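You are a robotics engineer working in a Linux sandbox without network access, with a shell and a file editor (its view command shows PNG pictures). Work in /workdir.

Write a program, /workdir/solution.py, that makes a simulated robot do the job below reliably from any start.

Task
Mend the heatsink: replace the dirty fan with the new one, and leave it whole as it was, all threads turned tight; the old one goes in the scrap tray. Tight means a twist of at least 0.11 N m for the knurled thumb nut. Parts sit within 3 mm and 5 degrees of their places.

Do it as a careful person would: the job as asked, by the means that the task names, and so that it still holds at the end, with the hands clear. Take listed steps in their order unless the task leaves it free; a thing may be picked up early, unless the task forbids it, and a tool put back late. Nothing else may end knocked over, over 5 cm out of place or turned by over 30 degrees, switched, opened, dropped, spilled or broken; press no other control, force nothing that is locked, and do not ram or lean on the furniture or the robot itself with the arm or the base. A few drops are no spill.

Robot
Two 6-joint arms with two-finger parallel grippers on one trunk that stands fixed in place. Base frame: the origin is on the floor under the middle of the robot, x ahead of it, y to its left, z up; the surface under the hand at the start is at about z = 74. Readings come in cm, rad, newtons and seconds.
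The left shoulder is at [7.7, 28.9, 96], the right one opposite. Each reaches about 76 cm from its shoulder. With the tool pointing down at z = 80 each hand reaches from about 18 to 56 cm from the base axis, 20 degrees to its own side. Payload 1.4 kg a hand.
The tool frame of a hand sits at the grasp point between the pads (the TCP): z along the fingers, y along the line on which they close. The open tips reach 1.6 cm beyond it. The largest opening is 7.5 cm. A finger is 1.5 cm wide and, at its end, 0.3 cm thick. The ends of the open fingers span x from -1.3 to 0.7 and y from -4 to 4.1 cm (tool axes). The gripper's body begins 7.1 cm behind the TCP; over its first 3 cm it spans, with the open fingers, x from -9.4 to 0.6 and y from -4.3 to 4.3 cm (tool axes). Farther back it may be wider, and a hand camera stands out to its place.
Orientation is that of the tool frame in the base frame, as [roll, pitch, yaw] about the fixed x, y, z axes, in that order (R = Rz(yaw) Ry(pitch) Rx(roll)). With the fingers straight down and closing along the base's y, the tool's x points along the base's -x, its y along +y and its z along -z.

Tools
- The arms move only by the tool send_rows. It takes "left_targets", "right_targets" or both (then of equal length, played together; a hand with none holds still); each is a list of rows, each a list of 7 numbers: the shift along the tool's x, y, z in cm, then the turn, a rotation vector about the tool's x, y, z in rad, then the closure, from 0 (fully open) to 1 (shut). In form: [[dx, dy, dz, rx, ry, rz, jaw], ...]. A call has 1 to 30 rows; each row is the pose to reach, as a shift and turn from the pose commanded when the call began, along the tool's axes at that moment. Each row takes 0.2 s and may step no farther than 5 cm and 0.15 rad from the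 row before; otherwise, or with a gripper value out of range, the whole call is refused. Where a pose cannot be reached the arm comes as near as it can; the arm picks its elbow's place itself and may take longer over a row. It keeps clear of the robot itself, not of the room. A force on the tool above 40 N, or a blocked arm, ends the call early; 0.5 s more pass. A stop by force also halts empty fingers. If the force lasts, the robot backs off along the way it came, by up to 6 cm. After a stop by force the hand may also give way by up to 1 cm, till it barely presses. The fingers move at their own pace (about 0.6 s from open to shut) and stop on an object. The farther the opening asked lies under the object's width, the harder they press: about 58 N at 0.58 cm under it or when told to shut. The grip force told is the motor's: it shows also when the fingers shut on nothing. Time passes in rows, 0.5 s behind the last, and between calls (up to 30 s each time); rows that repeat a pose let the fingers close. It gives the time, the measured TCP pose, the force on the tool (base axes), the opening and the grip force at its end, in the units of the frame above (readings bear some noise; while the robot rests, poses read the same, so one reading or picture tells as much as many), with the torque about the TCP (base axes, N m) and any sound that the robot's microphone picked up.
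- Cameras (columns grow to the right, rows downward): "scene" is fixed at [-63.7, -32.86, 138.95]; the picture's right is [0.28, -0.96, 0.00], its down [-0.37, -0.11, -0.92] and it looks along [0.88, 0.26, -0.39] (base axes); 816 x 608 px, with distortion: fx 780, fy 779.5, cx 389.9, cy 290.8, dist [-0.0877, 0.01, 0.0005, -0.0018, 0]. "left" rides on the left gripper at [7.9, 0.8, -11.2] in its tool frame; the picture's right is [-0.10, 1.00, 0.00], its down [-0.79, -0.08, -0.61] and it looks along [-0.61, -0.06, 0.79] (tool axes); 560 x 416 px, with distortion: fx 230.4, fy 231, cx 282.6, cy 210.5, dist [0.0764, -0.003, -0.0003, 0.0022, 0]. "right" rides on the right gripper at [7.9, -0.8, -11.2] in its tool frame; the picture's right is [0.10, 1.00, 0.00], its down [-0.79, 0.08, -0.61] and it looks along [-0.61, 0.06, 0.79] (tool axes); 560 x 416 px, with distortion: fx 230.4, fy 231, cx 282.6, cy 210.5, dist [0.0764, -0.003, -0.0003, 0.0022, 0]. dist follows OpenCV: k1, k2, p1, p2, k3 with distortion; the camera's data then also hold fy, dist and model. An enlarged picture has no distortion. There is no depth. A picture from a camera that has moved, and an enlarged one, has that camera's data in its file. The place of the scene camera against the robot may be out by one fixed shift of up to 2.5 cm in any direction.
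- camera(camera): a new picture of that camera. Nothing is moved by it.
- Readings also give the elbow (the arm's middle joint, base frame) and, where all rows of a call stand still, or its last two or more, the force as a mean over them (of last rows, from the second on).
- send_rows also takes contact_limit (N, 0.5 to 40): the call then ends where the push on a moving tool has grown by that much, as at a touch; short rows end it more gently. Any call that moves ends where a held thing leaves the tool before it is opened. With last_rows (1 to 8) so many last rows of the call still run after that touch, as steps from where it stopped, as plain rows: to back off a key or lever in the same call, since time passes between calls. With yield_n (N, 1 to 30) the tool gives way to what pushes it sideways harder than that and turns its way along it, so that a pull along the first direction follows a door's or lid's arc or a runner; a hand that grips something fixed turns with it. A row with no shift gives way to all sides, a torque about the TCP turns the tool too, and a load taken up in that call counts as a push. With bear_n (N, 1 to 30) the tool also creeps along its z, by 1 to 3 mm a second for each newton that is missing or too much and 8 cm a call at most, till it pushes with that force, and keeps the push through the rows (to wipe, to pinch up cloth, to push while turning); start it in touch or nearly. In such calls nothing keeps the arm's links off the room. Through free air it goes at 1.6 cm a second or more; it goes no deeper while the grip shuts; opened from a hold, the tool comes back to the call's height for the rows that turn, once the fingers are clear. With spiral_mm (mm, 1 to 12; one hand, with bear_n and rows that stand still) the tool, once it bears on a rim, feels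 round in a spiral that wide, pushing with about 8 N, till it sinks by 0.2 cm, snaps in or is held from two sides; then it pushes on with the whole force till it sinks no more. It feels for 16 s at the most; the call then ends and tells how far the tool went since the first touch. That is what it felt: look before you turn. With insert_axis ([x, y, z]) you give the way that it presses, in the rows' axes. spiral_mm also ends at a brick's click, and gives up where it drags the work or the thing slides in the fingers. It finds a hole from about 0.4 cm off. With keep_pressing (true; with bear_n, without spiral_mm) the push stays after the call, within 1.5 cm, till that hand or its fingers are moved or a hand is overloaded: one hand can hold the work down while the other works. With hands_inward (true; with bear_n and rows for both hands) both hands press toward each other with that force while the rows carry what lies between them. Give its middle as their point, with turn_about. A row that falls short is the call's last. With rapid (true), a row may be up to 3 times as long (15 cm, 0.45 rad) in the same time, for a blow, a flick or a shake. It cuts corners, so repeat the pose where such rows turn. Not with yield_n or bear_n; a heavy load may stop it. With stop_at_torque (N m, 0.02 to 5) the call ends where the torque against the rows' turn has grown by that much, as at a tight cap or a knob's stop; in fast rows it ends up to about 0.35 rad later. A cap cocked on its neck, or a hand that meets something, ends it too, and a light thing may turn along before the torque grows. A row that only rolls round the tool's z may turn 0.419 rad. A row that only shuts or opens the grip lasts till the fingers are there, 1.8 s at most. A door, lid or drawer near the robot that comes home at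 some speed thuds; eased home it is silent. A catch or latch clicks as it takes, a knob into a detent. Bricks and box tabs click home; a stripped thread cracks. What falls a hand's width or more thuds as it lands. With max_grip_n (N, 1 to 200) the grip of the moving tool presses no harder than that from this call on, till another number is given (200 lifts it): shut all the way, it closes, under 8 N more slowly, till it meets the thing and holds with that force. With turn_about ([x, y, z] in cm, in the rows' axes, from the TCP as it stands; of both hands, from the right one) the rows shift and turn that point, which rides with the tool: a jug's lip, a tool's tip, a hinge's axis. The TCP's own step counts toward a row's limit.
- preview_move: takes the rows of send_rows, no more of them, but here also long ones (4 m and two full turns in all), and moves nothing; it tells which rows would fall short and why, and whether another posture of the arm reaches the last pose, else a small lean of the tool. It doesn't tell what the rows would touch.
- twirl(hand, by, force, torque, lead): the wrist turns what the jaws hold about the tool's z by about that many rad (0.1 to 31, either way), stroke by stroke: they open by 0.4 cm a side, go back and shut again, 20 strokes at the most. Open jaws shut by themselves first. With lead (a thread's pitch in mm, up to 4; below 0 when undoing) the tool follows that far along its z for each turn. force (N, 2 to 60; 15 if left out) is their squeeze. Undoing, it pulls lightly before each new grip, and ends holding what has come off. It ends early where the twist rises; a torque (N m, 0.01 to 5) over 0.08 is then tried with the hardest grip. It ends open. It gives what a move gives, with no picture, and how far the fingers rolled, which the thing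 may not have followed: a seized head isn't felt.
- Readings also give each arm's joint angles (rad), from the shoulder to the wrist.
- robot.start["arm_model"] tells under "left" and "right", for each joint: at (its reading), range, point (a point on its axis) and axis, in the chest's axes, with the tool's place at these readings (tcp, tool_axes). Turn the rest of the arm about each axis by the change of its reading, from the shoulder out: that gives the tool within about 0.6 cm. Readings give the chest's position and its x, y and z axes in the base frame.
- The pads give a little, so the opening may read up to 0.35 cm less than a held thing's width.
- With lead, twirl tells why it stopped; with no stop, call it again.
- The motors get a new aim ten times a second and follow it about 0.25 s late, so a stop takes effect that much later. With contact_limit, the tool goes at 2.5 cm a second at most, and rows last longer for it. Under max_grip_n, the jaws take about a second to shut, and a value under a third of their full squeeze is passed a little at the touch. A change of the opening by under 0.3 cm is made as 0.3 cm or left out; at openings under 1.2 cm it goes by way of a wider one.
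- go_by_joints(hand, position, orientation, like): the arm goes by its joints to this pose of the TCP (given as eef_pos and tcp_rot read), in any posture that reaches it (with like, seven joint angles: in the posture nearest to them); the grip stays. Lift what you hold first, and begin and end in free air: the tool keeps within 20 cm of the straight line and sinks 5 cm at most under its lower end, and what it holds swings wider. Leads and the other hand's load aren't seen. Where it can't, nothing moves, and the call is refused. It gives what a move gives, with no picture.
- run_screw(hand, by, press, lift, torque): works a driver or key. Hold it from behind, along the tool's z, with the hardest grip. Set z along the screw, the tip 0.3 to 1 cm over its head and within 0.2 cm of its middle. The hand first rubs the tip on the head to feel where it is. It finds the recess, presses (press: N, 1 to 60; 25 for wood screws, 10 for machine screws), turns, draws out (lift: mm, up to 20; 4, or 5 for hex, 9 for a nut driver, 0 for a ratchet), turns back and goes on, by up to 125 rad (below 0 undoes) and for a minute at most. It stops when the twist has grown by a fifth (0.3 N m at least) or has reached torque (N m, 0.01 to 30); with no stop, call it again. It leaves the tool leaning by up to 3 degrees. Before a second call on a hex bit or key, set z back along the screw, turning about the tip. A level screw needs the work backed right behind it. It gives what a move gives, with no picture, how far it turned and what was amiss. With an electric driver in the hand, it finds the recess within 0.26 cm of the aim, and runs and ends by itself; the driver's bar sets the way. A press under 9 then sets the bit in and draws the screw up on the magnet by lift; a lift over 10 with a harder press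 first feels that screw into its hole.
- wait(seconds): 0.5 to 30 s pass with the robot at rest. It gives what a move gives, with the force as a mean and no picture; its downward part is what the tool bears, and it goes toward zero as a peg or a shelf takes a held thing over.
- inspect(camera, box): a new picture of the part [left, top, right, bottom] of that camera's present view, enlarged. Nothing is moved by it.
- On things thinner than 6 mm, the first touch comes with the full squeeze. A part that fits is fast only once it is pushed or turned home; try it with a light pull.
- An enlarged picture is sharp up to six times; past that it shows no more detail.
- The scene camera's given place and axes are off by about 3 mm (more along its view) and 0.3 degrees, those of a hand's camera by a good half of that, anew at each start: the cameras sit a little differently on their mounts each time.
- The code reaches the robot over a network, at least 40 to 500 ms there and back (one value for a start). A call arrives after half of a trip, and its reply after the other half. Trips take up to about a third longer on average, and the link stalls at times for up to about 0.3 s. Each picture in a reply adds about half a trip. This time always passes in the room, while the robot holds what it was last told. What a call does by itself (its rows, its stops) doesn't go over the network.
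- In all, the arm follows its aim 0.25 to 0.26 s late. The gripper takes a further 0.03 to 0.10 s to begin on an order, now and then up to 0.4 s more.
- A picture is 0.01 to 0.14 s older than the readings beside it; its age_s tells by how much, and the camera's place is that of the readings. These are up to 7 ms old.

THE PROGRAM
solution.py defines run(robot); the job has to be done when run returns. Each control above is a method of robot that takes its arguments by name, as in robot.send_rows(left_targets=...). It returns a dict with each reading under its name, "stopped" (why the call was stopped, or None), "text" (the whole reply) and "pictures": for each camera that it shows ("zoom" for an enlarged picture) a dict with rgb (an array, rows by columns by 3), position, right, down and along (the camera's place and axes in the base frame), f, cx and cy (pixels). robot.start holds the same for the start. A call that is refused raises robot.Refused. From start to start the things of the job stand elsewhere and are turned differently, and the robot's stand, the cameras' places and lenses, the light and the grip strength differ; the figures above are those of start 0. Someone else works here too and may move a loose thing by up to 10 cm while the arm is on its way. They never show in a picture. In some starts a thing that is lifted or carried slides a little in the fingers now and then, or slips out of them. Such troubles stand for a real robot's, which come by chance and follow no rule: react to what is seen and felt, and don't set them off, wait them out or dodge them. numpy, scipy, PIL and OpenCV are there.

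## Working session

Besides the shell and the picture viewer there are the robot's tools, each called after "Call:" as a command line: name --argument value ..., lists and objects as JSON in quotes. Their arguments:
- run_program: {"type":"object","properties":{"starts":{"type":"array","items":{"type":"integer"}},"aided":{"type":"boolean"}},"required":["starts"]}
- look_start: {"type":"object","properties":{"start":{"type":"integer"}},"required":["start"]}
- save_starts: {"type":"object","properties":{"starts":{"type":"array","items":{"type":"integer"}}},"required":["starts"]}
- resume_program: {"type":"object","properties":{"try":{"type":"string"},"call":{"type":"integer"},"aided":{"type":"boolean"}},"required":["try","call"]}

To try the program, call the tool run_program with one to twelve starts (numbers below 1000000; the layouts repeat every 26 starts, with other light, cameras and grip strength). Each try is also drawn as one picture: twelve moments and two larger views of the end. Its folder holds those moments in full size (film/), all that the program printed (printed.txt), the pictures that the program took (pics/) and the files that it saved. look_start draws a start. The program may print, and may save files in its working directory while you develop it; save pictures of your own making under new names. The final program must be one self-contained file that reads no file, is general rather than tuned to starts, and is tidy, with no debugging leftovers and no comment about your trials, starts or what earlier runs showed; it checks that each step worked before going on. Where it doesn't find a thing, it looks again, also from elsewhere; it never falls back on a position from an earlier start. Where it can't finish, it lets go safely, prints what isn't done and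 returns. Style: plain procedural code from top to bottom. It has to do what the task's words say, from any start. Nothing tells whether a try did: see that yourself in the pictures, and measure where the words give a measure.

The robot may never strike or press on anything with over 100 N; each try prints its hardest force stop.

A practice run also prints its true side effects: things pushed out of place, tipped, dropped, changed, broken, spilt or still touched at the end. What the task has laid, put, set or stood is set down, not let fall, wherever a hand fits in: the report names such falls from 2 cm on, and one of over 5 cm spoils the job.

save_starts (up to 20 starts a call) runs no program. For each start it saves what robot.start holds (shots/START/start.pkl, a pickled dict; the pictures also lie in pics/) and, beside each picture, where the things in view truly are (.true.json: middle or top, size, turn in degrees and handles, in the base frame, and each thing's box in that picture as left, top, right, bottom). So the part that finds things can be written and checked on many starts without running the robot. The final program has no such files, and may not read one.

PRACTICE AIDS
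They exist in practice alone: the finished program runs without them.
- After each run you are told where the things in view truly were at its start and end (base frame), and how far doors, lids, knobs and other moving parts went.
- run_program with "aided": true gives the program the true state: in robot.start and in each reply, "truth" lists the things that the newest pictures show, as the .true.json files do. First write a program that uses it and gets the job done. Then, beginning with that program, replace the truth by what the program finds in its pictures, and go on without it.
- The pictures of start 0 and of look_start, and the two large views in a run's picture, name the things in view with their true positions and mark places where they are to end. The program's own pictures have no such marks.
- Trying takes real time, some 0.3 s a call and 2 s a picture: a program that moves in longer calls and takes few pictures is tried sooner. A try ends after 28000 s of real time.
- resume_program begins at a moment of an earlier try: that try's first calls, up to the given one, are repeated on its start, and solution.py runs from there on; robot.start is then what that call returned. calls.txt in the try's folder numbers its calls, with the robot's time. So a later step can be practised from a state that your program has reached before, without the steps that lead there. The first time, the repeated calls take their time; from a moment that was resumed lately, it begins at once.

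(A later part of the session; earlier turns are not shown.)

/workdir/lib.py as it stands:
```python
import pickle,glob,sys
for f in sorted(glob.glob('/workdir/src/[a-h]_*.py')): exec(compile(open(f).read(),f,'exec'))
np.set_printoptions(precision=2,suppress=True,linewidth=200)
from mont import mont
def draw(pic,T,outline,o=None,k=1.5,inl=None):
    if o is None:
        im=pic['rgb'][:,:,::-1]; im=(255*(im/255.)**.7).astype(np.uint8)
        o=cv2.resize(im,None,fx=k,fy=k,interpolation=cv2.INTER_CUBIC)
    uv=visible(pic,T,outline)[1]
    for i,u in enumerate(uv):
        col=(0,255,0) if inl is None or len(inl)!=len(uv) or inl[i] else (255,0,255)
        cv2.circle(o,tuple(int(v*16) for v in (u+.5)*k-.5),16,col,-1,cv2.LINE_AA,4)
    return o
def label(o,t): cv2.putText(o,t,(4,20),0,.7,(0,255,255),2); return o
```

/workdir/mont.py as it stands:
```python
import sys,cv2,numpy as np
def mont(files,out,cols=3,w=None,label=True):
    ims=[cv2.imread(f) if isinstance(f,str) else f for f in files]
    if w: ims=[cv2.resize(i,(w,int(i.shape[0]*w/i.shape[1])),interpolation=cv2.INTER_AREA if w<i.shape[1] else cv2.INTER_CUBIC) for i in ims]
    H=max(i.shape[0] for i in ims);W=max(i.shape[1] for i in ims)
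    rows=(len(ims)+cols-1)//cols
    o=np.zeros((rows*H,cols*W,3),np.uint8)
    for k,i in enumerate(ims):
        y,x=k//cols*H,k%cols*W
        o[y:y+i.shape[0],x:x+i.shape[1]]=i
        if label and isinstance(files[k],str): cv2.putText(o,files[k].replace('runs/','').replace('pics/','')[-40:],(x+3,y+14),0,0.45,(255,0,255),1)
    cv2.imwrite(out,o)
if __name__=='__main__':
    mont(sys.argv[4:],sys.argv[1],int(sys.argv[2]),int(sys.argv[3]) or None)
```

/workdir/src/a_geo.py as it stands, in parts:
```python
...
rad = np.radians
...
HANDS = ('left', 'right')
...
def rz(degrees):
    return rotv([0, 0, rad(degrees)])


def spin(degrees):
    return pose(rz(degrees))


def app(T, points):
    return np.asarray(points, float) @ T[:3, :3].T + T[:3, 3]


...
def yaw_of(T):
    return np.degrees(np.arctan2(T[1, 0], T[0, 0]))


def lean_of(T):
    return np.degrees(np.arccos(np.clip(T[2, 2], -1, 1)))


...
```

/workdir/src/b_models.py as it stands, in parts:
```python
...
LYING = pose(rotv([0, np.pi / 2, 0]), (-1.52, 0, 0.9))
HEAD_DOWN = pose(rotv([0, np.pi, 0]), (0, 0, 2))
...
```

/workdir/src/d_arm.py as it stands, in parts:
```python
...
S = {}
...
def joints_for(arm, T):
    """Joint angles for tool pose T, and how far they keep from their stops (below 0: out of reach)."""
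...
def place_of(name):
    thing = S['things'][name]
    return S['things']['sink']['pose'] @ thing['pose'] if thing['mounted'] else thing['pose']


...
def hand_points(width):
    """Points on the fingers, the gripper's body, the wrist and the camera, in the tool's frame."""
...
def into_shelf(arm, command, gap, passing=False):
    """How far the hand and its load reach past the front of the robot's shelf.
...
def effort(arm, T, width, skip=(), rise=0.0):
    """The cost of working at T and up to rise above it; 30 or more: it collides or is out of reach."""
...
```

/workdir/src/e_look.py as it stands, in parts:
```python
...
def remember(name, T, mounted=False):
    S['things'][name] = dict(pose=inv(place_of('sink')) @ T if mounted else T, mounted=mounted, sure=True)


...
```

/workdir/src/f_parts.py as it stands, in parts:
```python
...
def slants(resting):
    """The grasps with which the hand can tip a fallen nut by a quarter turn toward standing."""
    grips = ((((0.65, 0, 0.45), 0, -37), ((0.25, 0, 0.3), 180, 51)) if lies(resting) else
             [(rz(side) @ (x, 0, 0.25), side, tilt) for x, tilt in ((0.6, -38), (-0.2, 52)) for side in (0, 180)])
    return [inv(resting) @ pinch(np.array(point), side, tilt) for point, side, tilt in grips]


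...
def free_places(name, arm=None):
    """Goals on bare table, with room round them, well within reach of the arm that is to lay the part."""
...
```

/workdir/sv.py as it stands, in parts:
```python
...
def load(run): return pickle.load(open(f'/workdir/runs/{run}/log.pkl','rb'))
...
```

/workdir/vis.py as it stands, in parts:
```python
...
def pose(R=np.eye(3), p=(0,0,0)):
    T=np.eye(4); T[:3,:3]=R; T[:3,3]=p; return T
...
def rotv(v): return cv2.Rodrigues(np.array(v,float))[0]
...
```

```bash
cd /workdir && grep -A200 "STEP mount the new fan" runs/059_start338/notes.txt | cut -c1-160 | head -60; for s in 332 333 334 336 337 339 340 341; do echo $s; grep -B3 MISHAP runs/059_start$s/notes.txt | cut -c1-170; done
```

```text
[301] STEP mount the new fan 725 None
[305]   sight new fan  0.96 [-1.46  2.29  0.59 -0.15  0.1  -0.2 ]
[305]   label [0.09 0.95 0.07 0.36]
[305]   plan new fan 10.36 right tilt 21 turn -90 goal [0.  0.  5.8] 0
[305]   plan new fan 10.36 right tilt 21 turn -90 goal [0.  0.  5.8] 0
[310]   sight new fan  0.00 [0. 0. 0. 0. 0. 0.]
[310] MISHAP the new fan is not where it was @ mount fetch locate
[318]   hunt new fan 0.00 [ 13.24 -11.75  74.  ] 0
[323]   hunt new fan 0.00 [ 13.78 -11.57  74.  ] 0
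[329]   hunt new fan 0.00 [ 13.28 -11.57  74.  ] 0
[330]   hunt new fan 0.16 [ 26.62 -14.87  78.46] 137
[331]   hunt new fan 0.11 [ 15.53 -11.33  78.98] 103
[336]   hunt new fan 0.08 [ 16.63 -12.19  78.12] 104
[337]   hunt new fan 0.00 [30.57 -5.27 75.  ] 0
[338]   hunt new fan 0.00 [29.49 -7.04 74.  ] 0
[344]   hunt new fan 0.35 [ 12.48 -11.47  76.71] 96
[345]   hunt new fan 0.63 [ 28.55 -12.57  77.25] 0
[351]   hunt new fan 0.29 [ 27.88 -14.08  76.55] 137
[352]   hunt new fan 0.00 [30.29 -4.29 75.  ] 0
[353]   hunt new fan 0.00 [34.41 -7.74 75.  ] 0
[358]   hunt new fan 0.00 [15.55  3.58 74.  ] 0
[359]   hunt new fan 0.00 [ 28.47 -12.94  75.1 ] 0
[360]   hunt new fan 0.00 [29.98 -1.3  75.  ] 0
[363]   hunt new fan 0.00 [ 13.92 -11.17  74.  ] 0
[366]   hunt new fan 0.00 [ 13.16 -11.14  74.  ] 0
[371]   hunt new fan 0.00 [ 26.47 -16.67  75.1 ] 0
[374]   hunt new fan 0.00 [ 13.18 -14.12  74.  ] 0
[375]   hunt new fan 0.17 [ 27.26 -16.09  78.62] 143
[376]   hunt new fan 0.25 [ 28.44 -16.02  77.95] 172
[379]   hunt new fan 0.27 [ 15.54 -10.94  78.13] 90
[382]   hunt new fan 0.15 [ 15.36 -11.98  77.98] 100
[385]   hunt new fan 0.35 [ 28.51 -16.94  79.07] 159
[386]   hunt new fan 0.00 [35.15 -7.93 75.  ] 0
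[392]   hunt new fan 0.34 [ 15.23 -11.39  77.19] 86
[393]   hunt new fan 0.00 [ 26.93 -15.27  75.1 ] 0
[396]   hunt new fan 0.00 [ 28.95 -13.8   75.1 ] 0
[397]   hunt new fan 0.00 [31.53 -2.81 75.  ] 0
[400]   hunt new fan 0.00 [ 13.41 -10.55  74.  ] 0
[401]   hunt new fan 0.00 [ 16.33 -10.88  74.  ] 0
[407]   hunt new fan 0.00 [35.7  -8.49 75.  ] 0
[408]   hunt new fan 0.00 [41.65 -1.72 75.  ] 0
[409]   hunt new fan 0.13 [31.15 -6.14 78.68] 111
[414]   hunt new fan 0.00 [46.44  8.51 74.4 ] 0
[415]   hunt new fan 0.00 [37.64  4.38 75.  ] 0
[416]   hunt new fan 0.00 [50.43  9.09 74.4 ] 0
[419]   hunt new fan 0.00 [35.8   5.22 75.  ] 0
[433]   hunt new fan 0.23 [ 33.69 -24.72  79.08] 145
[434]   hunt new fan 0.22 [ 25.83 -20.13  78.07] 94
[437]   hunt new fan 0.39 [ 36.35 -23.58  77.88] 152
[438]   hunt new fan 0.00 [35.23 -8.53 75.  ] 0
[438] MISHAP the new fan is nowhere to be seen @ mount find_upright find hunt
[445]   hunt new fan 0.30 [ 15.57 -11.29  78.15] 95
[446]   hunt new fan 0.00 [ 16.29 -19.42  74.  ] 0
[451]   hunt new fan 0.07 [ 16.   -11.71  77.09] 106
[457]   hunt new fan 0.00 [ 13.18 -11.81  74.  ] 0
[458]   hunt new fan 0.20 [ 26.73 -14.69  79.11] 137
[463]   hunt new fan 0.00 [29.81 -6.7  74.  ] 0
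[469]   hunt new fan 0.28 [ 14.81 -11.62  76.45] 86
[470]   hunt new fan 0.64 [ 28.59 -12.59  77.21] 0
[476]   hunt new fan 0.16 [ 27.51 -13.74  78.5 ] 116
332
[271]   sight filter  0.85 [-0.12 -0.13  0.16 -0.14  0.04 -0.06]
[274]   sight filter  0.79 [ 0.14 -0.03 -0.06  0.24 -0.15 -0.06]
[281]   grasp [-1.19  0.8  -3.37]
[281] MISHAP the fingers did not close well on the filter @ set_aside lay fetch
333
334
[315]   plan new fan 2.45 left tilt 30 turn 78 goal [0.  0.  5.8] 0
[315]   plan new fan 2.45 left tilt 30 turn 78 goal [0.  0.  5.8] 0
[317]   sight new fan  0.03 [-5.09 -1.26  2.03  0.21 -0.01  2.06]
[317] MISHAP the new fan is not where it was @ mount fetch locate
336
337
[299]   sight dirty fan  0.83 [ 0.11 -0.06 -0.06 -0.05 -0.05 -0.1 ]
[306]   grasp [-0.79  0.7  -2.64]
[311]   sight tray  0.65 [-9.3   5.14  1.05  0.07  0.02 -0.34]
[311] MISHAP the tray is not where it was @ scrap lay locate
339
[366]   sight filter  0.83 [ 1.36  1.48 -0.36  0.03  0.02  0.18]
[368]   sight filter  0.77 [ 1.47  1.97 -0.95  0.06  0.1   0.17]
[372]   grasp [-1.03  1.18  2.51]
[372] MISHAP the fingers did not close well on the filter @ mount fetch
340
[452]   sight filter  0.85 [-1.39 -0.88 -1.    0.05  0.1  -0.14]
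[454]   sight filter  0.80 [0.52 0.08 0.22 0.01 0.03 0.04]
[459]   grasp [-3.03  0.62 -5.09]
[459] MISHAP the fingers did not close well on the filter @ mount fetch
341
[255]   sight filter  0.83 [-0.07 -0.01  0.12 -0.02  0.01 -0.1 ]
[258]   sight filter  0.80 [ 0.06 -0.06 -0.05 -0.01  0.01  0.01]
[265]   grasp [-0.38  0.34 -3.64]
[265] MISHAP the fingers did not close well on the filter @ set_aside lay fetch
```

```bash
cd /workdir && cat sv.py | head -40; python3 sv.py 3 059_start335 460 468 470 472 482 486
```

```text
# python3 sv.py RUN cols call[:k] ...   draws the logged sights
from lib import *
def load(run): return pickle.load(open(f'/workdir/runs/{run}/log.pkl','rb'))
def big(p): return dict(p,rgb=cv2.imdecode(p['jpg'],1),free=cv2.imdecode(p['free'],0).astype(np.float32))
if __name__=='__main__':
    ims=[]
    for a in sys.argv[2:]:
        if '_' in a: L=load(a)['log']; run=a; continue
        for s in L[int(a)-1].get('sights',[]):
            p=big(s['pic']); f=OUTLINE[kind_of(s['name'])] if 'E' not in s else (lambda eye:s['E'].astype(float)); fit(p,s['T'],f,[1e-4]*6,(1.5,))
            o=draw(p,s['T'],f,inl=DBG.get('inl'),k=1); o[p['free']<.5]//=2; ims.append(label(o,f"{run[:3]} {a} {s['name']} {s['share']:.2f}"))
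    mont(ims,'m1.png',int(sys.argv[1]))
```

View /workdir/m1.png

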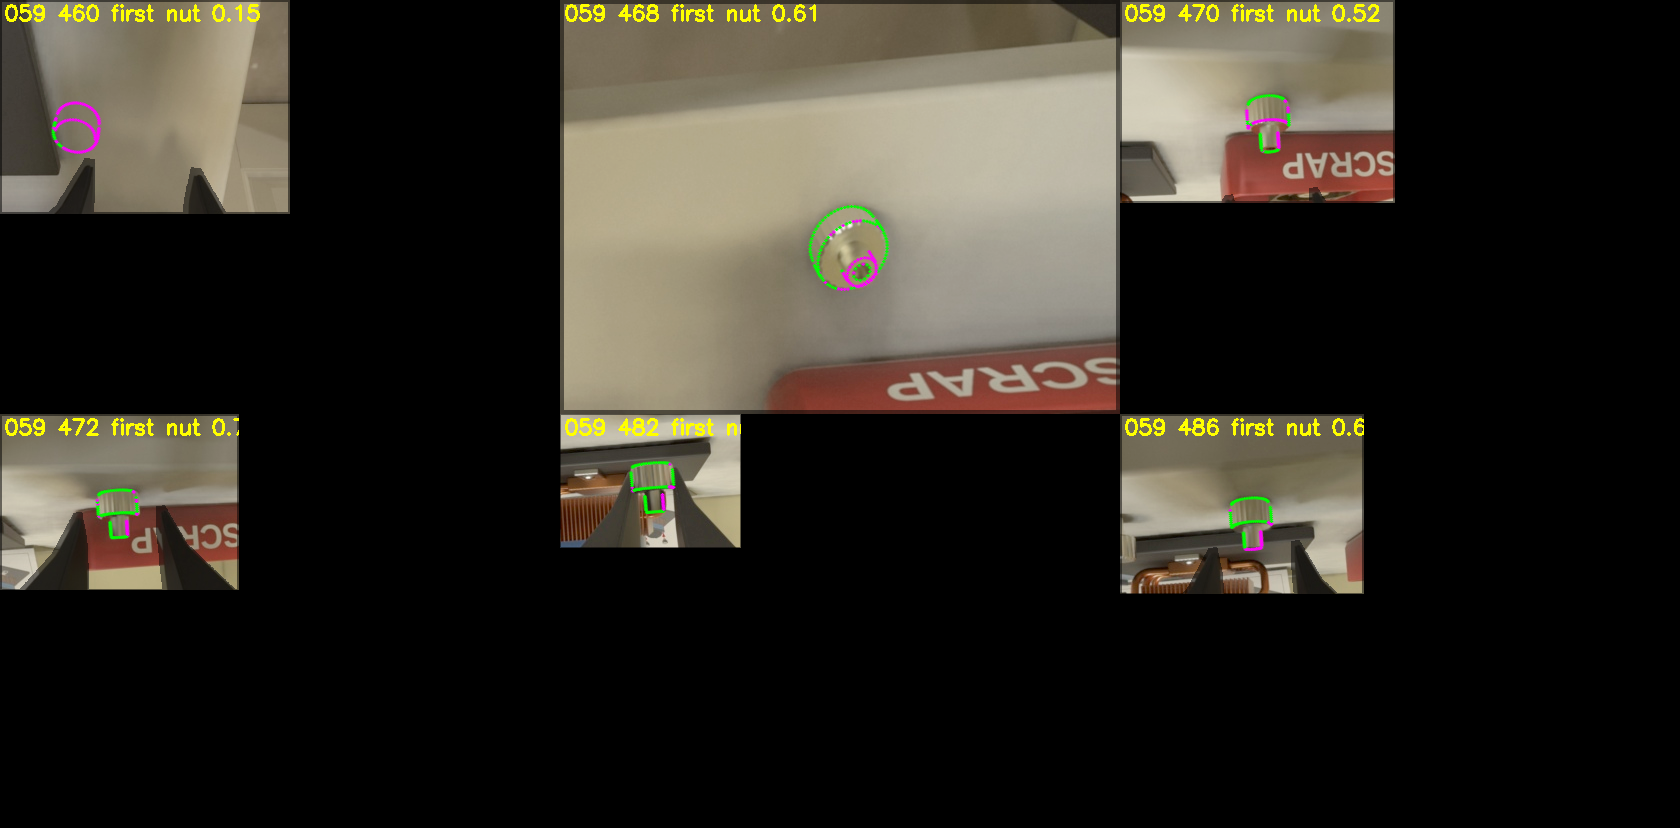

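```bash
cd /workdir && ls runs/059_start335/ck*; grep -n "first nut" runs/059_start335/notes.txt | head -12 | cut -c1-170; cat lib.py | head -30; cat > t28.py <<'E'
from sv import *
import glob
run='059_start335'
ck=max(int(f.split('ck')[-1][:-4]) for f in glob.glob(f'runs/{run}/ck*.pkl'))
S.update(pickle.load(open(f'runs/{run}/ck{ck}.pkl','rb')))
L=load(run)['log']
print(ck, place_of('first nut')[:3,3])
name='first nut'
s=L[486-1]['sights'][0]; remember(name,s['T'])
def tipping(T, resting):
    return min(effort(S[hand], T @ grasp, 3.6, (name,), 3.5) for hand in HANDS for grasp in slants(resting))
now=place_of(name); goals=free_places(name)
print(now, lean_of(now))
for a in range(0,180,30):
    print(a,[[round(effort(S[h],now@spin(a)@g,3.6,(name,),3.5),1) for g in slants(HEAD_DOWN)] for h in HANDS])
for cost,T in goals[:40]: print(round(cost,1),T[:2,3],int(yaw_of(T)),round(tipping(T@LYING,LYING),1),[[round(effort(S[h],T@LYING@g,3.6,(name,),3),1) for g in slants(HEAD_DOWN)] for h in HANDS])
E
python3 t28.py
```

```text
runs/059_start335/ck0.pkl
runs/059_start335/ck129.pkl
runs/059_start335/ck20.pkl
runs/059_start335/ck231.pkl
runs/059_start335/ck255.pkl
runs/059_start335/ck301.pkl
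runs/059_start335/ck335.pkl
runs/059_start335/ck379.pkl
runs/059_start335/ck406.pkl
runs/059_start335/ck457.pkl
8:[20] STEP take off the first nut 30 None
26:[122]   plan first nut 0.14 right tilt 13 turn -21 goal [40.5 -5.  74. ] 135
27:[125]   sight first nut held 0.51 [ 0.07  0.87 -0.27  0.    0.04  0.  ]
28:[129]   sight first nut  0.79 [ 0.97  0.65 -0.25 -0.02  0.07 -6.49]
148:[457] STEP tighten the first nut 917 None
149:[457]   plan first nut 0.35 right tilt 12 turn 20 goal [2.5  2.5  9.15] 90
150:[460]   sight first nut  0.15 [ 21.89 -16.27  -0.06   0.01   0.     0.64]
151:[460] MISHAP the first nut is not where it was @ put_on_nut start_nut fetch locate
152:[468]   hunt first nut 0.61 [46.71  2.14 76.04] 179
153:[468]   plan first nut 25.02 left tilt 128 turn 0 goal [40.5 -5.  76. ] 135
154:[470]   sight first nut  0.52 [ 2.52  0.03  0.15  0.05 -0.07  1.  ]
155:[472]   sight first nut  0.76 [ 3.74 -5.09 -0.79  0.04  0.05  2.46]
import pickle,glob,sys
for f in sorted(glob.glob('/workdir/src/[a-h]_*.py')): exec(compile(open(f).read(),f,'exec'))
np.set_printoptions(precision=2,suppress=True,linewidth=200)
from mont import mont
def draw(pic,T,outline,o=None,k=1.5,inl=None):
    if o is None:
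        im=pic['rgb'][:,:,::-1]; im=(255*(im/255.)**.7).astype(np.uint8)
        o=cv2.resize(im,None,fx=k,fy=k,interpolation=cv2.INTER_CUBIC)
    uv=visible(pic,T,outline)[1]
    for i,u in enumerate(uv):
        col=(0,255,0) if inl is None or len(inl)!=len(uv) or inl[i] else (255,0,255)
        cv2.circle(o,tuple(int(v*16) for v in (u+.5)*k-.5),16,col,-1,cv2.LINE_AA,4)
    return o
def label(o,t): cv2.putText(o,t,(4,20),0,.7,(0,255,255),2); return o
457 [40.59 -5.01 73.97]
[[-0.71  0.7   0.   40.71]
 [ 0.7   0.71 -0.   -5.01]
 [-0.   -0.   -1.   76.08]
 [ 0.    0.    0.    1.  ]] 179.9261092322851
0 [[np.float64(267.6), np.float64(115.7), np.float64(0.0), np.float64(266.9)], [np.float64(153.6), np.float64(0.7), np.float64(0.5), np.float64(258.0)]]
30 [[np.float64(267.8), np.float64(113.9), np.float64(0.2), np.float64(266.7)], [np.float64(153.8), np.float64(105.9), np.float64(109.6), np.float64(151.7)]]
60 [[np.float64(268.0), np.float64(3.6), np.float64(0.4), np.float64(211.7)], [np.float64(261.4), np.float64(114.8), np.float64(115.4), np.float64(96.6)]]
90 [[np.float64(51.2), np.float64(72.3), np.float64(172.8), np.float64(105.2)], [np.float64(165.7), np.float64(184.6), np.float64(183.8), np.float64(0.1)]]
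120 [[np.float64(47.1), np.float64(184.9), np.float64(183.4), np.float64(0.4)], [np.float64(156.9), np.float64(184.7), np.float64(183.7), np.float64(0.1)]]
150 [[np.float64(109.4), np.float64(207.1), np.float64(211.9), np.float64(0.2)], [np.float64(105.3), np.float64(207.2), np.float64(211.7), np.float64(0.3)]]
0.0 [40.5 -5. ] 0 181.4 [[np.float64(0.3), 200, 200, np.float64(151.1)], [np.float64(0.2), 200, 200, np.float64(153.6)]]
0.0 [40.5 -5. ] 45 69.0 [[np.float64(104.7), 200, 200, np.float64(51.3)], [np.float64(0.1), 200, 200, np.float64(166.4)]]
0.0 [40.5 -5. ] 90 0.3 [[np.float64(267.7), 200, 200, np.float64(268.6)], [np.float64(152.7), 200, 200, np.float64(156.7)]]
0.0 [40.5 -5. ] 135 0.0 [[np.float64(268.0), 200, 200, np.float64(268.3)], [np.float64(259.1), 200, 200, np.float64(154.3)]]
0.0 [40.5 -5. ] 180 0.2 [[np.float64(184.5), 200, 200, np.float64(198.2)], [np.float64(184.6), 200, 200, np.float64(198.2)]]
0.0 [40.5 -5. ] -135 0.1 [[np.float64(174.1), 200, 200, np.float64(73.2)], [np.float64(184.8), 200, 200, np.float64(185.1)]]
0.0 [40.5 -5. ] -90 149.5 [[np.float64(0.3), 200, 200, np.float64(108.6)], [np.float64(115.3), 200, 200, np.float64(114.9)]]
0.0 [40.5 -5. ] -45 150.6 [[np.float64(0.0), 200, 200, np.float64(115.7)], [np.float64(0.6), 200, 200, np.float64(0.6)]]
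1.4 [ 50.  -28.5] 0 114.5 [[np.float64(163.9), 200, 200, np.float64(165.8)], [np.float64(49.0), 200, 200, np.float64(166.8)]]
1.4 [ 50.  -28.5] 45 114.8 [[np.float64(164.2), 200, 200, np.float64(165.5)], [np.float64(49.3), 200, 200, np.float64(157.5)]]
1.4 [ 50.  -28.5] 90 150.6 [[np.float64(115.5), 200, 200, np.float64(165.2)], [np.float64(4.0), 200, 200, np.float64(51.1)]]
1.4 [ 50.  -28.5] 135 149.5 [[np.float64(115.6), 200, 200, np.float64(114.6)], [np.float64(115.4), 200, 200, np.float64(114.8)]]
1.4 [ 50.  -28.5] 180 45.9 [[np.float64(115.4), 200, 200, np.float64(114.8)], [np.float64(115.7), 200, 200, np.float64(114.5)]]
1.4 [ 50.  -28.5] -135 46.2 [[np.float64(115.1), 200, 200, np.float64(115.1)], [np.float64(115.4), 200, 200, np.float64(114.8)]]
1.4 [ 50.  -28.5] -90 3.8 [[np.float64(267.1), 200, 200, np.float64(269.2)], [np.float64(156.5), 200, 200, np.float64(154.3)]]
1.4 [ 50.  -28.5] -45 114.6 [[np.float64(266.9), 200, 200, np.float64(269.4)], [np.float64(152.7), 200, 200, np.float64(259.9)]]
2.3 [43.  -2.5] 0 181.4 [[np.float64(0.3), 200, 200, np.float64(107.0)], [np.float64(0.3), 200, 200, np.float64(108.7)]]
2.3 [43.  -2.5] 45 181.1 [[np.float64(2.7), 200, 200, np.float64(48.7)], [np.float64(0.1), 200, 200, np.float64(166.8)]]
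2.3 [43.  -2.5] 90 0.3 [[np.float64(267.7), 200, 200, np.float64(268.6)], [np.float64(152.7), 200, 200, np.float64(157.5)]]
2.3 [43.  -2.5] 135 0.0 [[np.float64(213.1), 200, 200, np.float64(268.3)], [np.float64(204.1), 200, 200, np.float64(158.0)]]
2.3 [43.  -2.5] 180 0.2 [[np.float64(184.5), 200, 200, np.float64(185.3)], [np.float64(184.6), 200, 200, np.float64(185.3)]]
2.3 [43.  -2.5] -135 0.1 [[np.float64(184.2), 200, 200, np.float64(185.6)], [np.float64(184.8), 200, 200, np.float64(185.1)]]
2.3 [43.  -2.5] -90 149.5 [[np.float64(0.3), 200, 200, np.float64(107.1)], [np.float64(115.4), 200, 200, np.float64(114.8)]]
2.3 [43.  -2.5] -45 153.5 [[np.float64(0.0), 200, 200, np.float64(121.8)], [np.float64(0.6), 200, 200, np.float64(0.6)]]
2.6 [ 53.5 -28.5] 0 114.5 [[np.float64(163.9), 200, 200, np.float64(165.8)], [np.float64(49.0), 200, 200, np.float64(166.9)]]
2.6 [ 53.5 -28.5] 45 114.8 [[np.float64(164.2), 200, 200, np.float64(165.5)], [np.float64(49.3), 200, 200, np.float64(157.9)]]
2.6 [ 53.5 -28.5] 90 94.5 [[np.float64(115.4), 200, 200, np.float64(149.2)], [np.float64(3.8), 200, 200, np.float64(35.0)]]
2.6 [ 53.5 -28.5] 135 149.5 [[np.float64(115.7), 200, 200, np.float64(114.5)], [np.float64(115.4), 200, 200, np.float64(114.8)]]
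2.6 [ 53.5 -28.5] 180 45.9 [[np.float64(115.4), 200, 200, np.float64(114.8)], [np.float64(115.7), 200, 200, np.float64(114.5)]]
2.6 [ 53.5 -28.5] -135 46.2 [[np.float64(115.1), 200, 200, np.float64(115.1)], [np.float64(115.4), 200, 200, np.float64(114.8)]]
2.6 [ 53.5 -28.5] -90 3.5 [[np.float64(209.1), 200, 200, np.float64(269.2)], [np.float64(98.0), 200, 200, np.float64(154.7)]]
2.6 [ 53.5 -28.5] -45 114.5 [[np.float64(266.9), 200, 200, np.float64(269.4)], [np.float64(152.6), 200, 200, np.float64(260.2)]]
3.3 [ 52.5 -25. ] 0 114.5 [[np.float64(212.3), 200, 200, np.float64(208.3)], [np.float64(97.5), 200, 200, np.float64(208.5)]]
3.3 [ 52.5 -25. ] 45 114.8 [[np.float64(164.2), 200, 200, np.float64(165.5)], [np.float64(49.3), 200, 200, np.float64(159.3)]]
3.3 [ 52.5 -25. ] 90 137.1 [[np.float64(115.4), 200, 200, np.float64(165.2)], [np.float64(2.7), 200, 200, np.float64(51.1)]]
3.3 [ 52.5 -25. ] 135 149.5 [[np.float64(115.7), 200, 200, np.float64(114.5)], [np.float64(115.4), 200, 200, np.float64(114.8)]]
3.3 [ 52.5 -25. ] 180 95.6 [[np.float64(115.4), 200, 200, np.float64(114.8)], [np.float64(115.7), 200, 200, np.float64(114.5)]]
3.3 [ 52.5 -25. ] -135 46.1 [[np.float64(115.1), 200, 200, np.float64(115.1)], [np.float64(115.4), 200, 200, np.float64(114.8)]]
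3.3 [ 52.5 -25. ] -90 2.5 [[np.float64(212.2), 200, 200, np.float64(253.2)], [np.float64(203.4), 200, 200, np.float64(140.9)]]
3.3 [ 52.5 -25. ] -45 114.5 [[np.float64(266.9), 200, 200, np.float64(268.7)], [np.float64(152.7), 200, 200, np.float64(259.1)]]
```

```bash
cd /workdir && python3 sv.py 3 059_start338 305 310 318 323 329 363 366 400 457; ls runs | grep 318; grep -A12 "STEP mount the new fan" runs/*_start318/notes.txt | cut -c1-200 | tail -14
```

```text
038_start318
041_start318
042_start318
043_start318
044_start318
045_start318
046_start318
047_start318
--
runs/047_start318/notes.txt:[366] STEP mount the new fan 0 None
runs/047_start318/notes.txt-[372]   hunt new fan 0.69 [17.13 -9.97 74.07] 1
runs/047_start318/notes.txt-[374]   sight new fan  0.74 [-0.43  0.59  2.57  0.81  0.77 -0.6 ]
runs/047_start318/notes.txt-[374]   label [0.93 0.09 0.43 0.09]
runs/047_start318/notes.txt-[374]   plan new fan 20.64 left tilt 34 turn 85 goal [0.  0.  5.8] 0
runs/047_start318/notes.txt-[374]   plan new fan 20.64 left tilt 34 turn 85 goal [0.  0.  5.8] 0
runs/047_start318/notes.txt-[378]   sight new fan  0.55 [-1.89 -1.31 -0.36 -2.52  4.73  0.07]
runs/047_start318/notes.txt-[379] MISHAP left hand out of reach, approached as far as the arm can @ mount mount fetch move send
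runs/047_start318/notes.txt-[386]   sight new fan  0.71 [ 2.34  1.36  0.38  2.51 -4.68 -0.03]
runs/047_start318/notes.txt-[386]   label [0.93 0.09 0.41 0.1 ]
runs/047_start318/notes.txt-[386]   plan new fan 34.90 right tilt 21 turn 91 goal [0.  0.  5.8] 90
runs/047_start318/notes.txt-[386]   plan new fan 34.90 right tilt 21 turn 91 goal [0.  0.  5.8] 90
runs/047_start318/notes.txt-[391]   sight new fan  0.72 [-1.44  1.41 -0.92 -0.17 -0.2   0.04]
```

View /workdir/m1.png

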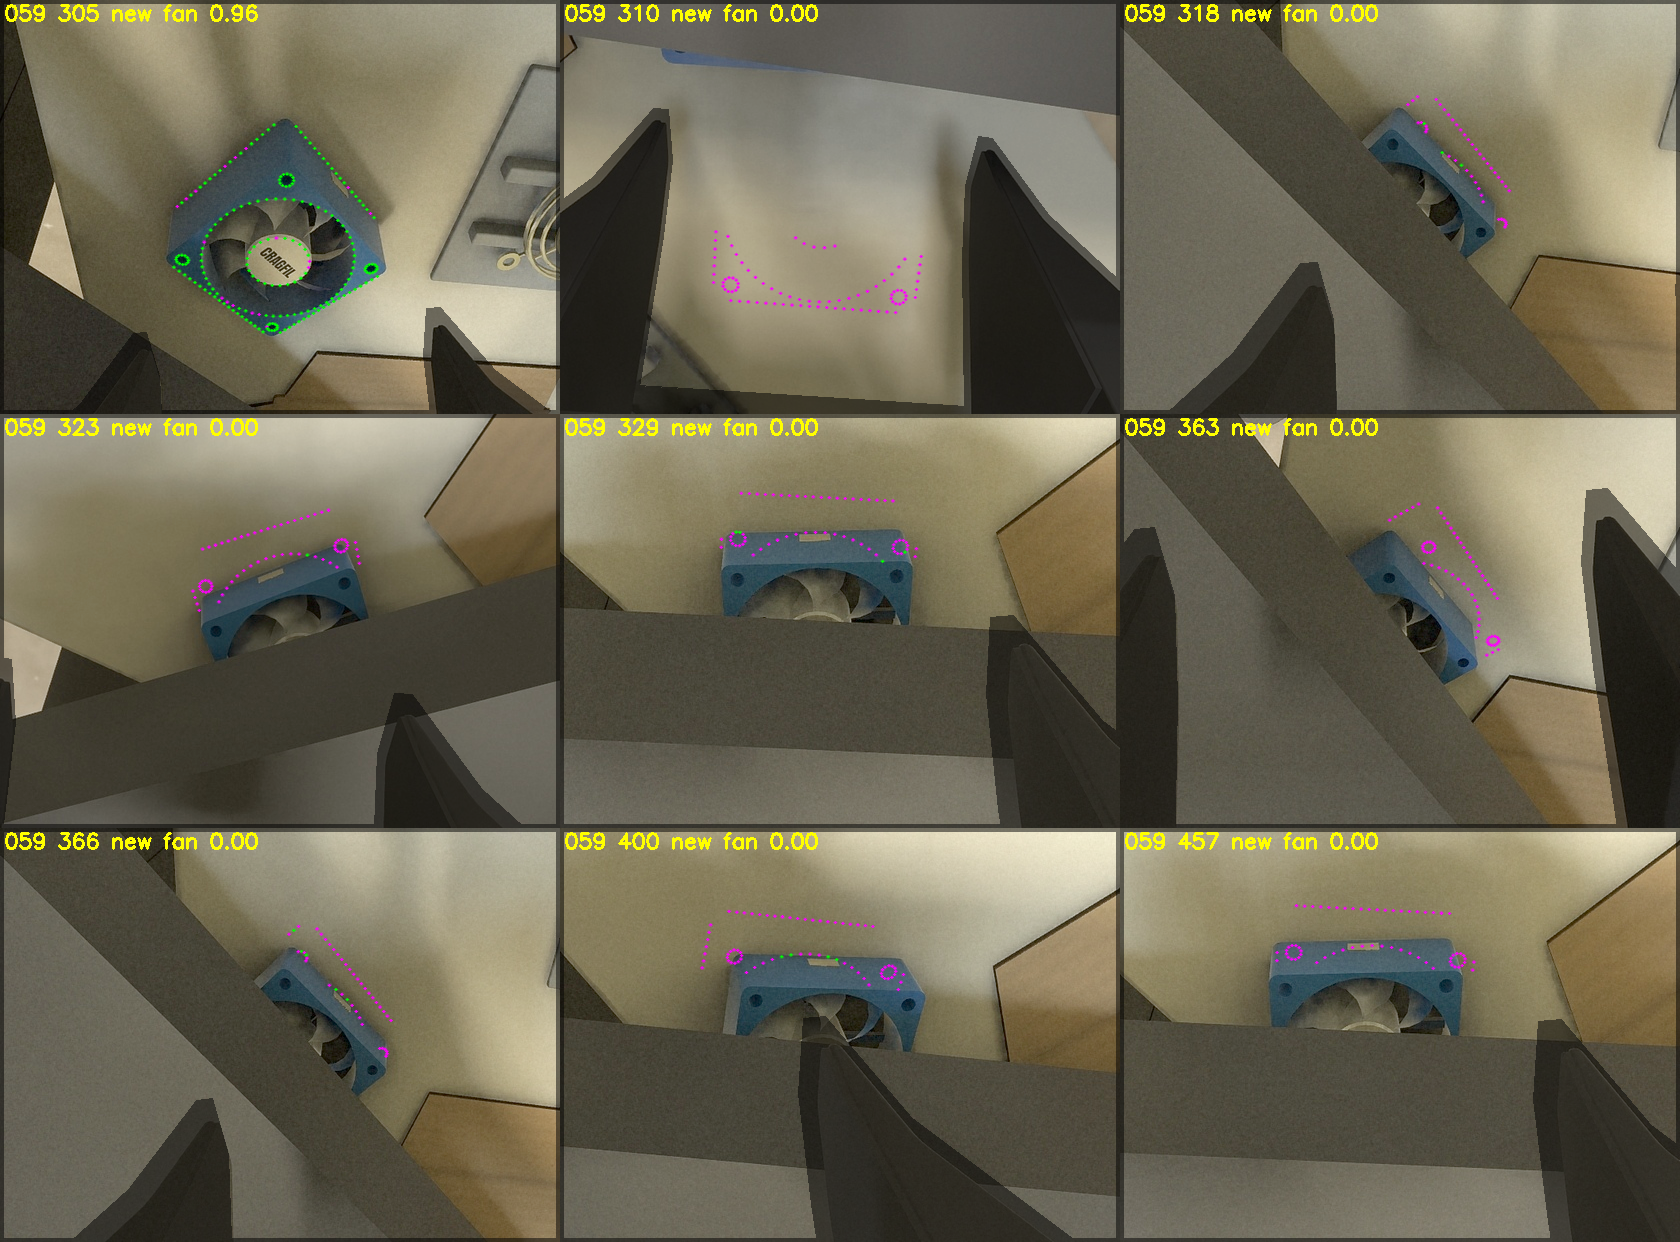

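```bash
cd /workdir && cat probe_run.txt | head -50; cat pv.py | head -40; grep -h "" runs/04[2-6]_start318/printed.txt | cut -c1-330 | head -12; python3 -c "
import pickle;s=pickle.load(open('shots/0/start.pkl','rb'));print(s['arm_model']['left']['range'], s['arm_model']['left']['point'], s['arm_model']['left']['tcp'])"
```

```text
def run(robot):
    import pickle
    setup(robot); out=[]; rng=np.random.default_rng(0)
    for hand in HANDS:
        arm=S[hand]; travel(arm,pinch(np.array([33,-5,89.]),bearing(arm,np.array([33,-5])),10),7.5)
        n=0
        while n<330:
            y=rng.uniform(-22,0); z=rng.choice([76.5,76.5,78,80,82,84,86,88]); tilt=rng.uniform(-40,45)
            h=bearing(arm,np.array([20,y,0]))+rng.uniform(-115,115)
            P=lambda x:pose(pinch(np.zeros(3),h,tilt)[:3,:3],(x,y,z))
            if min(joints_for(arm,P(x))[1] for x in (16,22,32))<0.1 or app(P(20),hand_points(7.5))[:,2].min()<73.5: continue
            n+=1
            way=path(arm,arm['command'],P(32),100); xs=list(np.arange(31.3,13,-0.7))
            rows=[inv(arm['command'])@C for C in [way[len(way)//2],P(32)]+[P(x) for x in xs]]
            rows=[np.r_[R[:3,3],logr(R[:3,:3]),0].tolist() for R in rows]
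            out.append((hand,P(0),h,tilt,[None,32]+xs,robot.preview_move(**{hand+'_targets':rows})['text']))
    pickle.dump((out,robot.start['arm_model']),open('probe.pkl','wb'))
def run(robot):
    setup(robot); out=[]
    for hand in HANDS:
        arm=S[hand]; other=S['left' if hand=='right' else 'right']
        park(other)
        go(arm,pinch(np.array([30,0,TABLE+14]),bearing(arm,np.array([30,0])),0))
        first=True
        for x,y in ((20,-2),(20,-10),(20,-22),(23,-6),(26,0),(26,-6),(23,-14)):
            for turn in (-100,-70,-35,0,35,70,100):
                for tilt in (-10,8):
                    p=np.array([x,y,TABLE+.9]); T=pinch(p,bearing(arm,p)+turn,tilt)
                    way=path(arm,arm['command'],up(T,10),6)[1::3]+[up(T,10),up(T,5),T]
                    rows=[inv(arm['command'])@C for C in way]; rows=[np.r_[R[:3,3],logr(R[:3,:3]),0].tolist() for R in rows]
                    r=robot.preview_move(**{hand+'_targets':rows})
                    if first: print({k:v for k,v in r.items() if k!='pictures'}); first=False
                    out.append((hand,x,y,turn,tilt,len(rows),r['text'],T,joints_for(arm,T),rise_needed(T,hand_points(7.5))))
    pickle.dump(out,open('pv.pkl','wb'))
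{'stopped': None, 'text': 'left hand would fall short: row 1, 2, 3, 4, 5, 6, 7, 8 (row 1: joint 4 at its end (1 is at the shoulder); short by 3.6 cm and 0.471 rad; no clear posture reaches the last pose from here)', 'left hand would fall short': 'row 1, 2, 3, 4, 5, 6, 7, 8 (row 1: joint 4 at its end (1 is at the shoulder); short
{'stopped': None, 'text': 'left hand would fall short: row 1, 2, 3, 4, 5, 6, 7, 8 (row 1: joint 4 at its end (1 is at the shoulder); short by 3.9 cm and 0.471 rad; no clear posture reaches the last pose from here)', 'left hand would fall short': 'row 1, 2, 3, 4, 5, 6, 7, 8 (row 1: joint 4 at its end (1 is at the shoulder); short
{'stopped': None, 'text': 'left hand would fall short: row 1, 2, 3, 4, 5, 6, 7, 8 (row 1: joint 4 at its end (1 is at the shoulder); short by 4.1 cm and 0.471 rad; no clear posture reaches the last pose from here)', 'left hand would fall short': 'row 1, 2, 3, 4, 5, 6, 7, 8 (row 1: joint 4 at its end (1 is at the shoulder); short
{'stopped': None, 'text': 'left hand would fall short: row 1, 2, 3, 4, 5, 6, 7, 8 (row 1: joint 4 at its end (1 is at the shoulder); short by 4.2 cm and 0.471 rad; no clear posture reaches the last pose from here)', 'left hand would fall short': 'row 1, 2, 3, 4, 5, 6, 7, 8 (row 1: joint 4 at its end (1 is at the shoulder); short
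{'stopped': None, 'text': 'left hand would fall short: row 1, 2, 3, 4, 5, 6, 7, 8 (row 1: joint 4 at its end (1 is at the shoulder); short by 4.2 cm and 0.471 rad; no clear posture reaches the last pose from here)', 'left hand would fall short': 'row 1, 2, 3, 4, 5, 6, 7, 8 (row 1: joint 4 at its end (1 is at the shoulder); short
{'stopped': None, 'text': 'left hand would fall short: row 1, 2, 3, 4, 5, 6, 7, 8 (row 1: joint 4 at its end (1 is at the shoulder); short by 4.2 cm and 0.471 rad; no clear posture reaches the last pose from here)', 'left hand would fall short': 'row 1, 2, 3, 4, 5, 6, 7, 8 (row 1: joint 4 at its end (1 is at the shoulder); short
Traceback (most recent call last):
  File "solution.py", line 1557, in run
[[-2.58309, 3.01942], [-1.53589, 2.05949], [0.0, 0.0], [0.03491, 3.05433], [-1.53589, 1.53589], [0.03491, 3.10669], [-2.05949, 2.05949]] [[6.0, 30.0, -4.09], [7.7, 28.95, 0.0], [7.7, 28.95, 0.0], [14.18, 24.93, 25.27], [35.6, 11.68, 26.61], [39.02, 9.57, 19.24], [35.68, 11.61, 15.68]] [31.32, 11.46, 2.56]
```

```bash
cd /workdir && cat > t29.py <<'E'
from sv import *
S.update(pickle.load(open('runs/059_start338/ck301.pkl','rb')))
def poke(p,yaw,tilt,roll):
    R=rz(yaw)@rotv([0,-rad(tilt),0])@np.diag([-1.,1,-1])
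    R=rotv(rz(yaw)@[rad(roll),0,0])@R
    return pose(R,p-R@[0,0,1.5])
for y in (0,-6,-12,-18,-24):
  for h in HANDS:
    arm=S[h]; res=[]
    for yaw in range(-180,180,15):
      for tilt in range(-45,60,5):
        for roll in range(-45,46,15):
            T=poke(np.array([16,y,76.4]),yaw,tilt,roll)
            if T[0,2]>-0.3 or app(T,hand_points(0))[:,2].min()<74.3: continue
            T=poke(np.array([8,y,76.4]),yaw,tilt,roll)
            d=into_shelf(arm,T,0.2)
            if d<9: res.append((8+d,yaw,tilt,roll))
    res.sort(); out=[]
    for x,yaw,tilt,roll in res:
        j,m=joints_for(arm,poke(np.array([x,y,76.4]),yaw,tilt,roll))
        if m>0.08: out.append((round(x,1),yaw,tilt,roll,round(m,2)))
        if len(out)>3: break
    print(y,h,[tuple(float(v) for v in o) for o in out], 'best geom',round(res[0][0],1),res[0][1:])
E
python3 t29.py
```

```text
0 left [(13.9, 0.0, -45.0, 0.0, 0.86), (14.3, 0.0, -40.0, 0.0, 0.97), (14.3, 0.0, -40.0, -15.0, 0.87), (14.3, 0.0, -40.0, 15.0, 0.52)] best geom 13.9 (0, -45, 0)
0 right [(13.9, 0.0, -45.0, 0.0, 0.86), (14.3, 0.0, -40.0, 0.0, 0.97), (14.3, 0.0, -40.0, -15.0, 0.52), (14.3, 0.0, -40.0, 15.0, 0.87)] best geom 13.9 (0, -45, 0)
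-6 left [(13.9, 0.0, -45.0, 0.0, 0.61), (14.3, 0.0, -40.0, 0.0, 0.77), (14.3, 0.0, -40.0, -15.0, 0.84), (14.3, 0.0, -40.0, 15.0, 0.16)] best geom 13.9 (0, -45, 0)
-6 right [(13.9, 0.0, -45.0, 0.0, 1.01), (14.3, 0.0, -40.0, 0.0, 1.06), (14.3, 0.0, -40.0, -15.0, 0.77), (14.3, 0.0, -40.0, 15.0, 0.92)] best geom 13.9 (0, -45, 0)
-12 left [(13.9, 0.0, -45.0, 0.0, 0.19), (14.3, 0.0, -40.0, 0.0, 0.38), (14.3, 0.0, -40.0, -15.0, 0.73), (14.6, 0.0, -35.0, -15.0, 0.79)] best geom 13.9 (0, -45, 0)
-12 right [(13.9, 0.0, -45.0, 0.0, 1.05), (14.3, 0.0, -40.0, 0.0, 0.99), (14.3, 0.0, -40.0, -15.0, 0.97), (14.3, 0.0, -40.0, 15.0, 0.89)] best geom 13.9 (0, -45, 0)
-18 left [(14.3, 0.0, -40.0, -15.0, 0.42), (14.6, 0.0, -35.0, -15.0, 0.52), (15.0, 15.0, -45.0, 0.0, 0.42), (15.1, 0.0, -30.0, -15.0, 0.59)] best geom 13.9 (0, -45, 0)
-18 right [(13.9, 0.0, -45.0, 0.0, 0.91), (14.3, 0.0, -40.0, 0.0, 0.85), (14.3, 0.0, -40.0, -15.0, 0.95), (14.3, 0.0, -40.0, 15.0, 0.79)] best geom 13.9 (0, -45, 0)
-24 left [(15.3, 15.0, -40.0, -15.0, 0.43), (15.4, 15.0, -40.0, -30.0, 0.71), (15.6, 15.0, -35.0, -30.0, 0.76), (15.7, 15.0, -35.0, -15.0, 0.48)] best geom 13.9 (0, -45, 0)
-24 right [(13.9, 0.0, -45.0, 0.0, 0.82), (14.3, 0.0, -40.0, 0.0, 0.77), (14.3, 0.0, -40.0, -15.0, 0.82), (14.3, 0.0, -40.0, 15.0, 0.75)] best geom 13.9 (0, -45, 0)
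```

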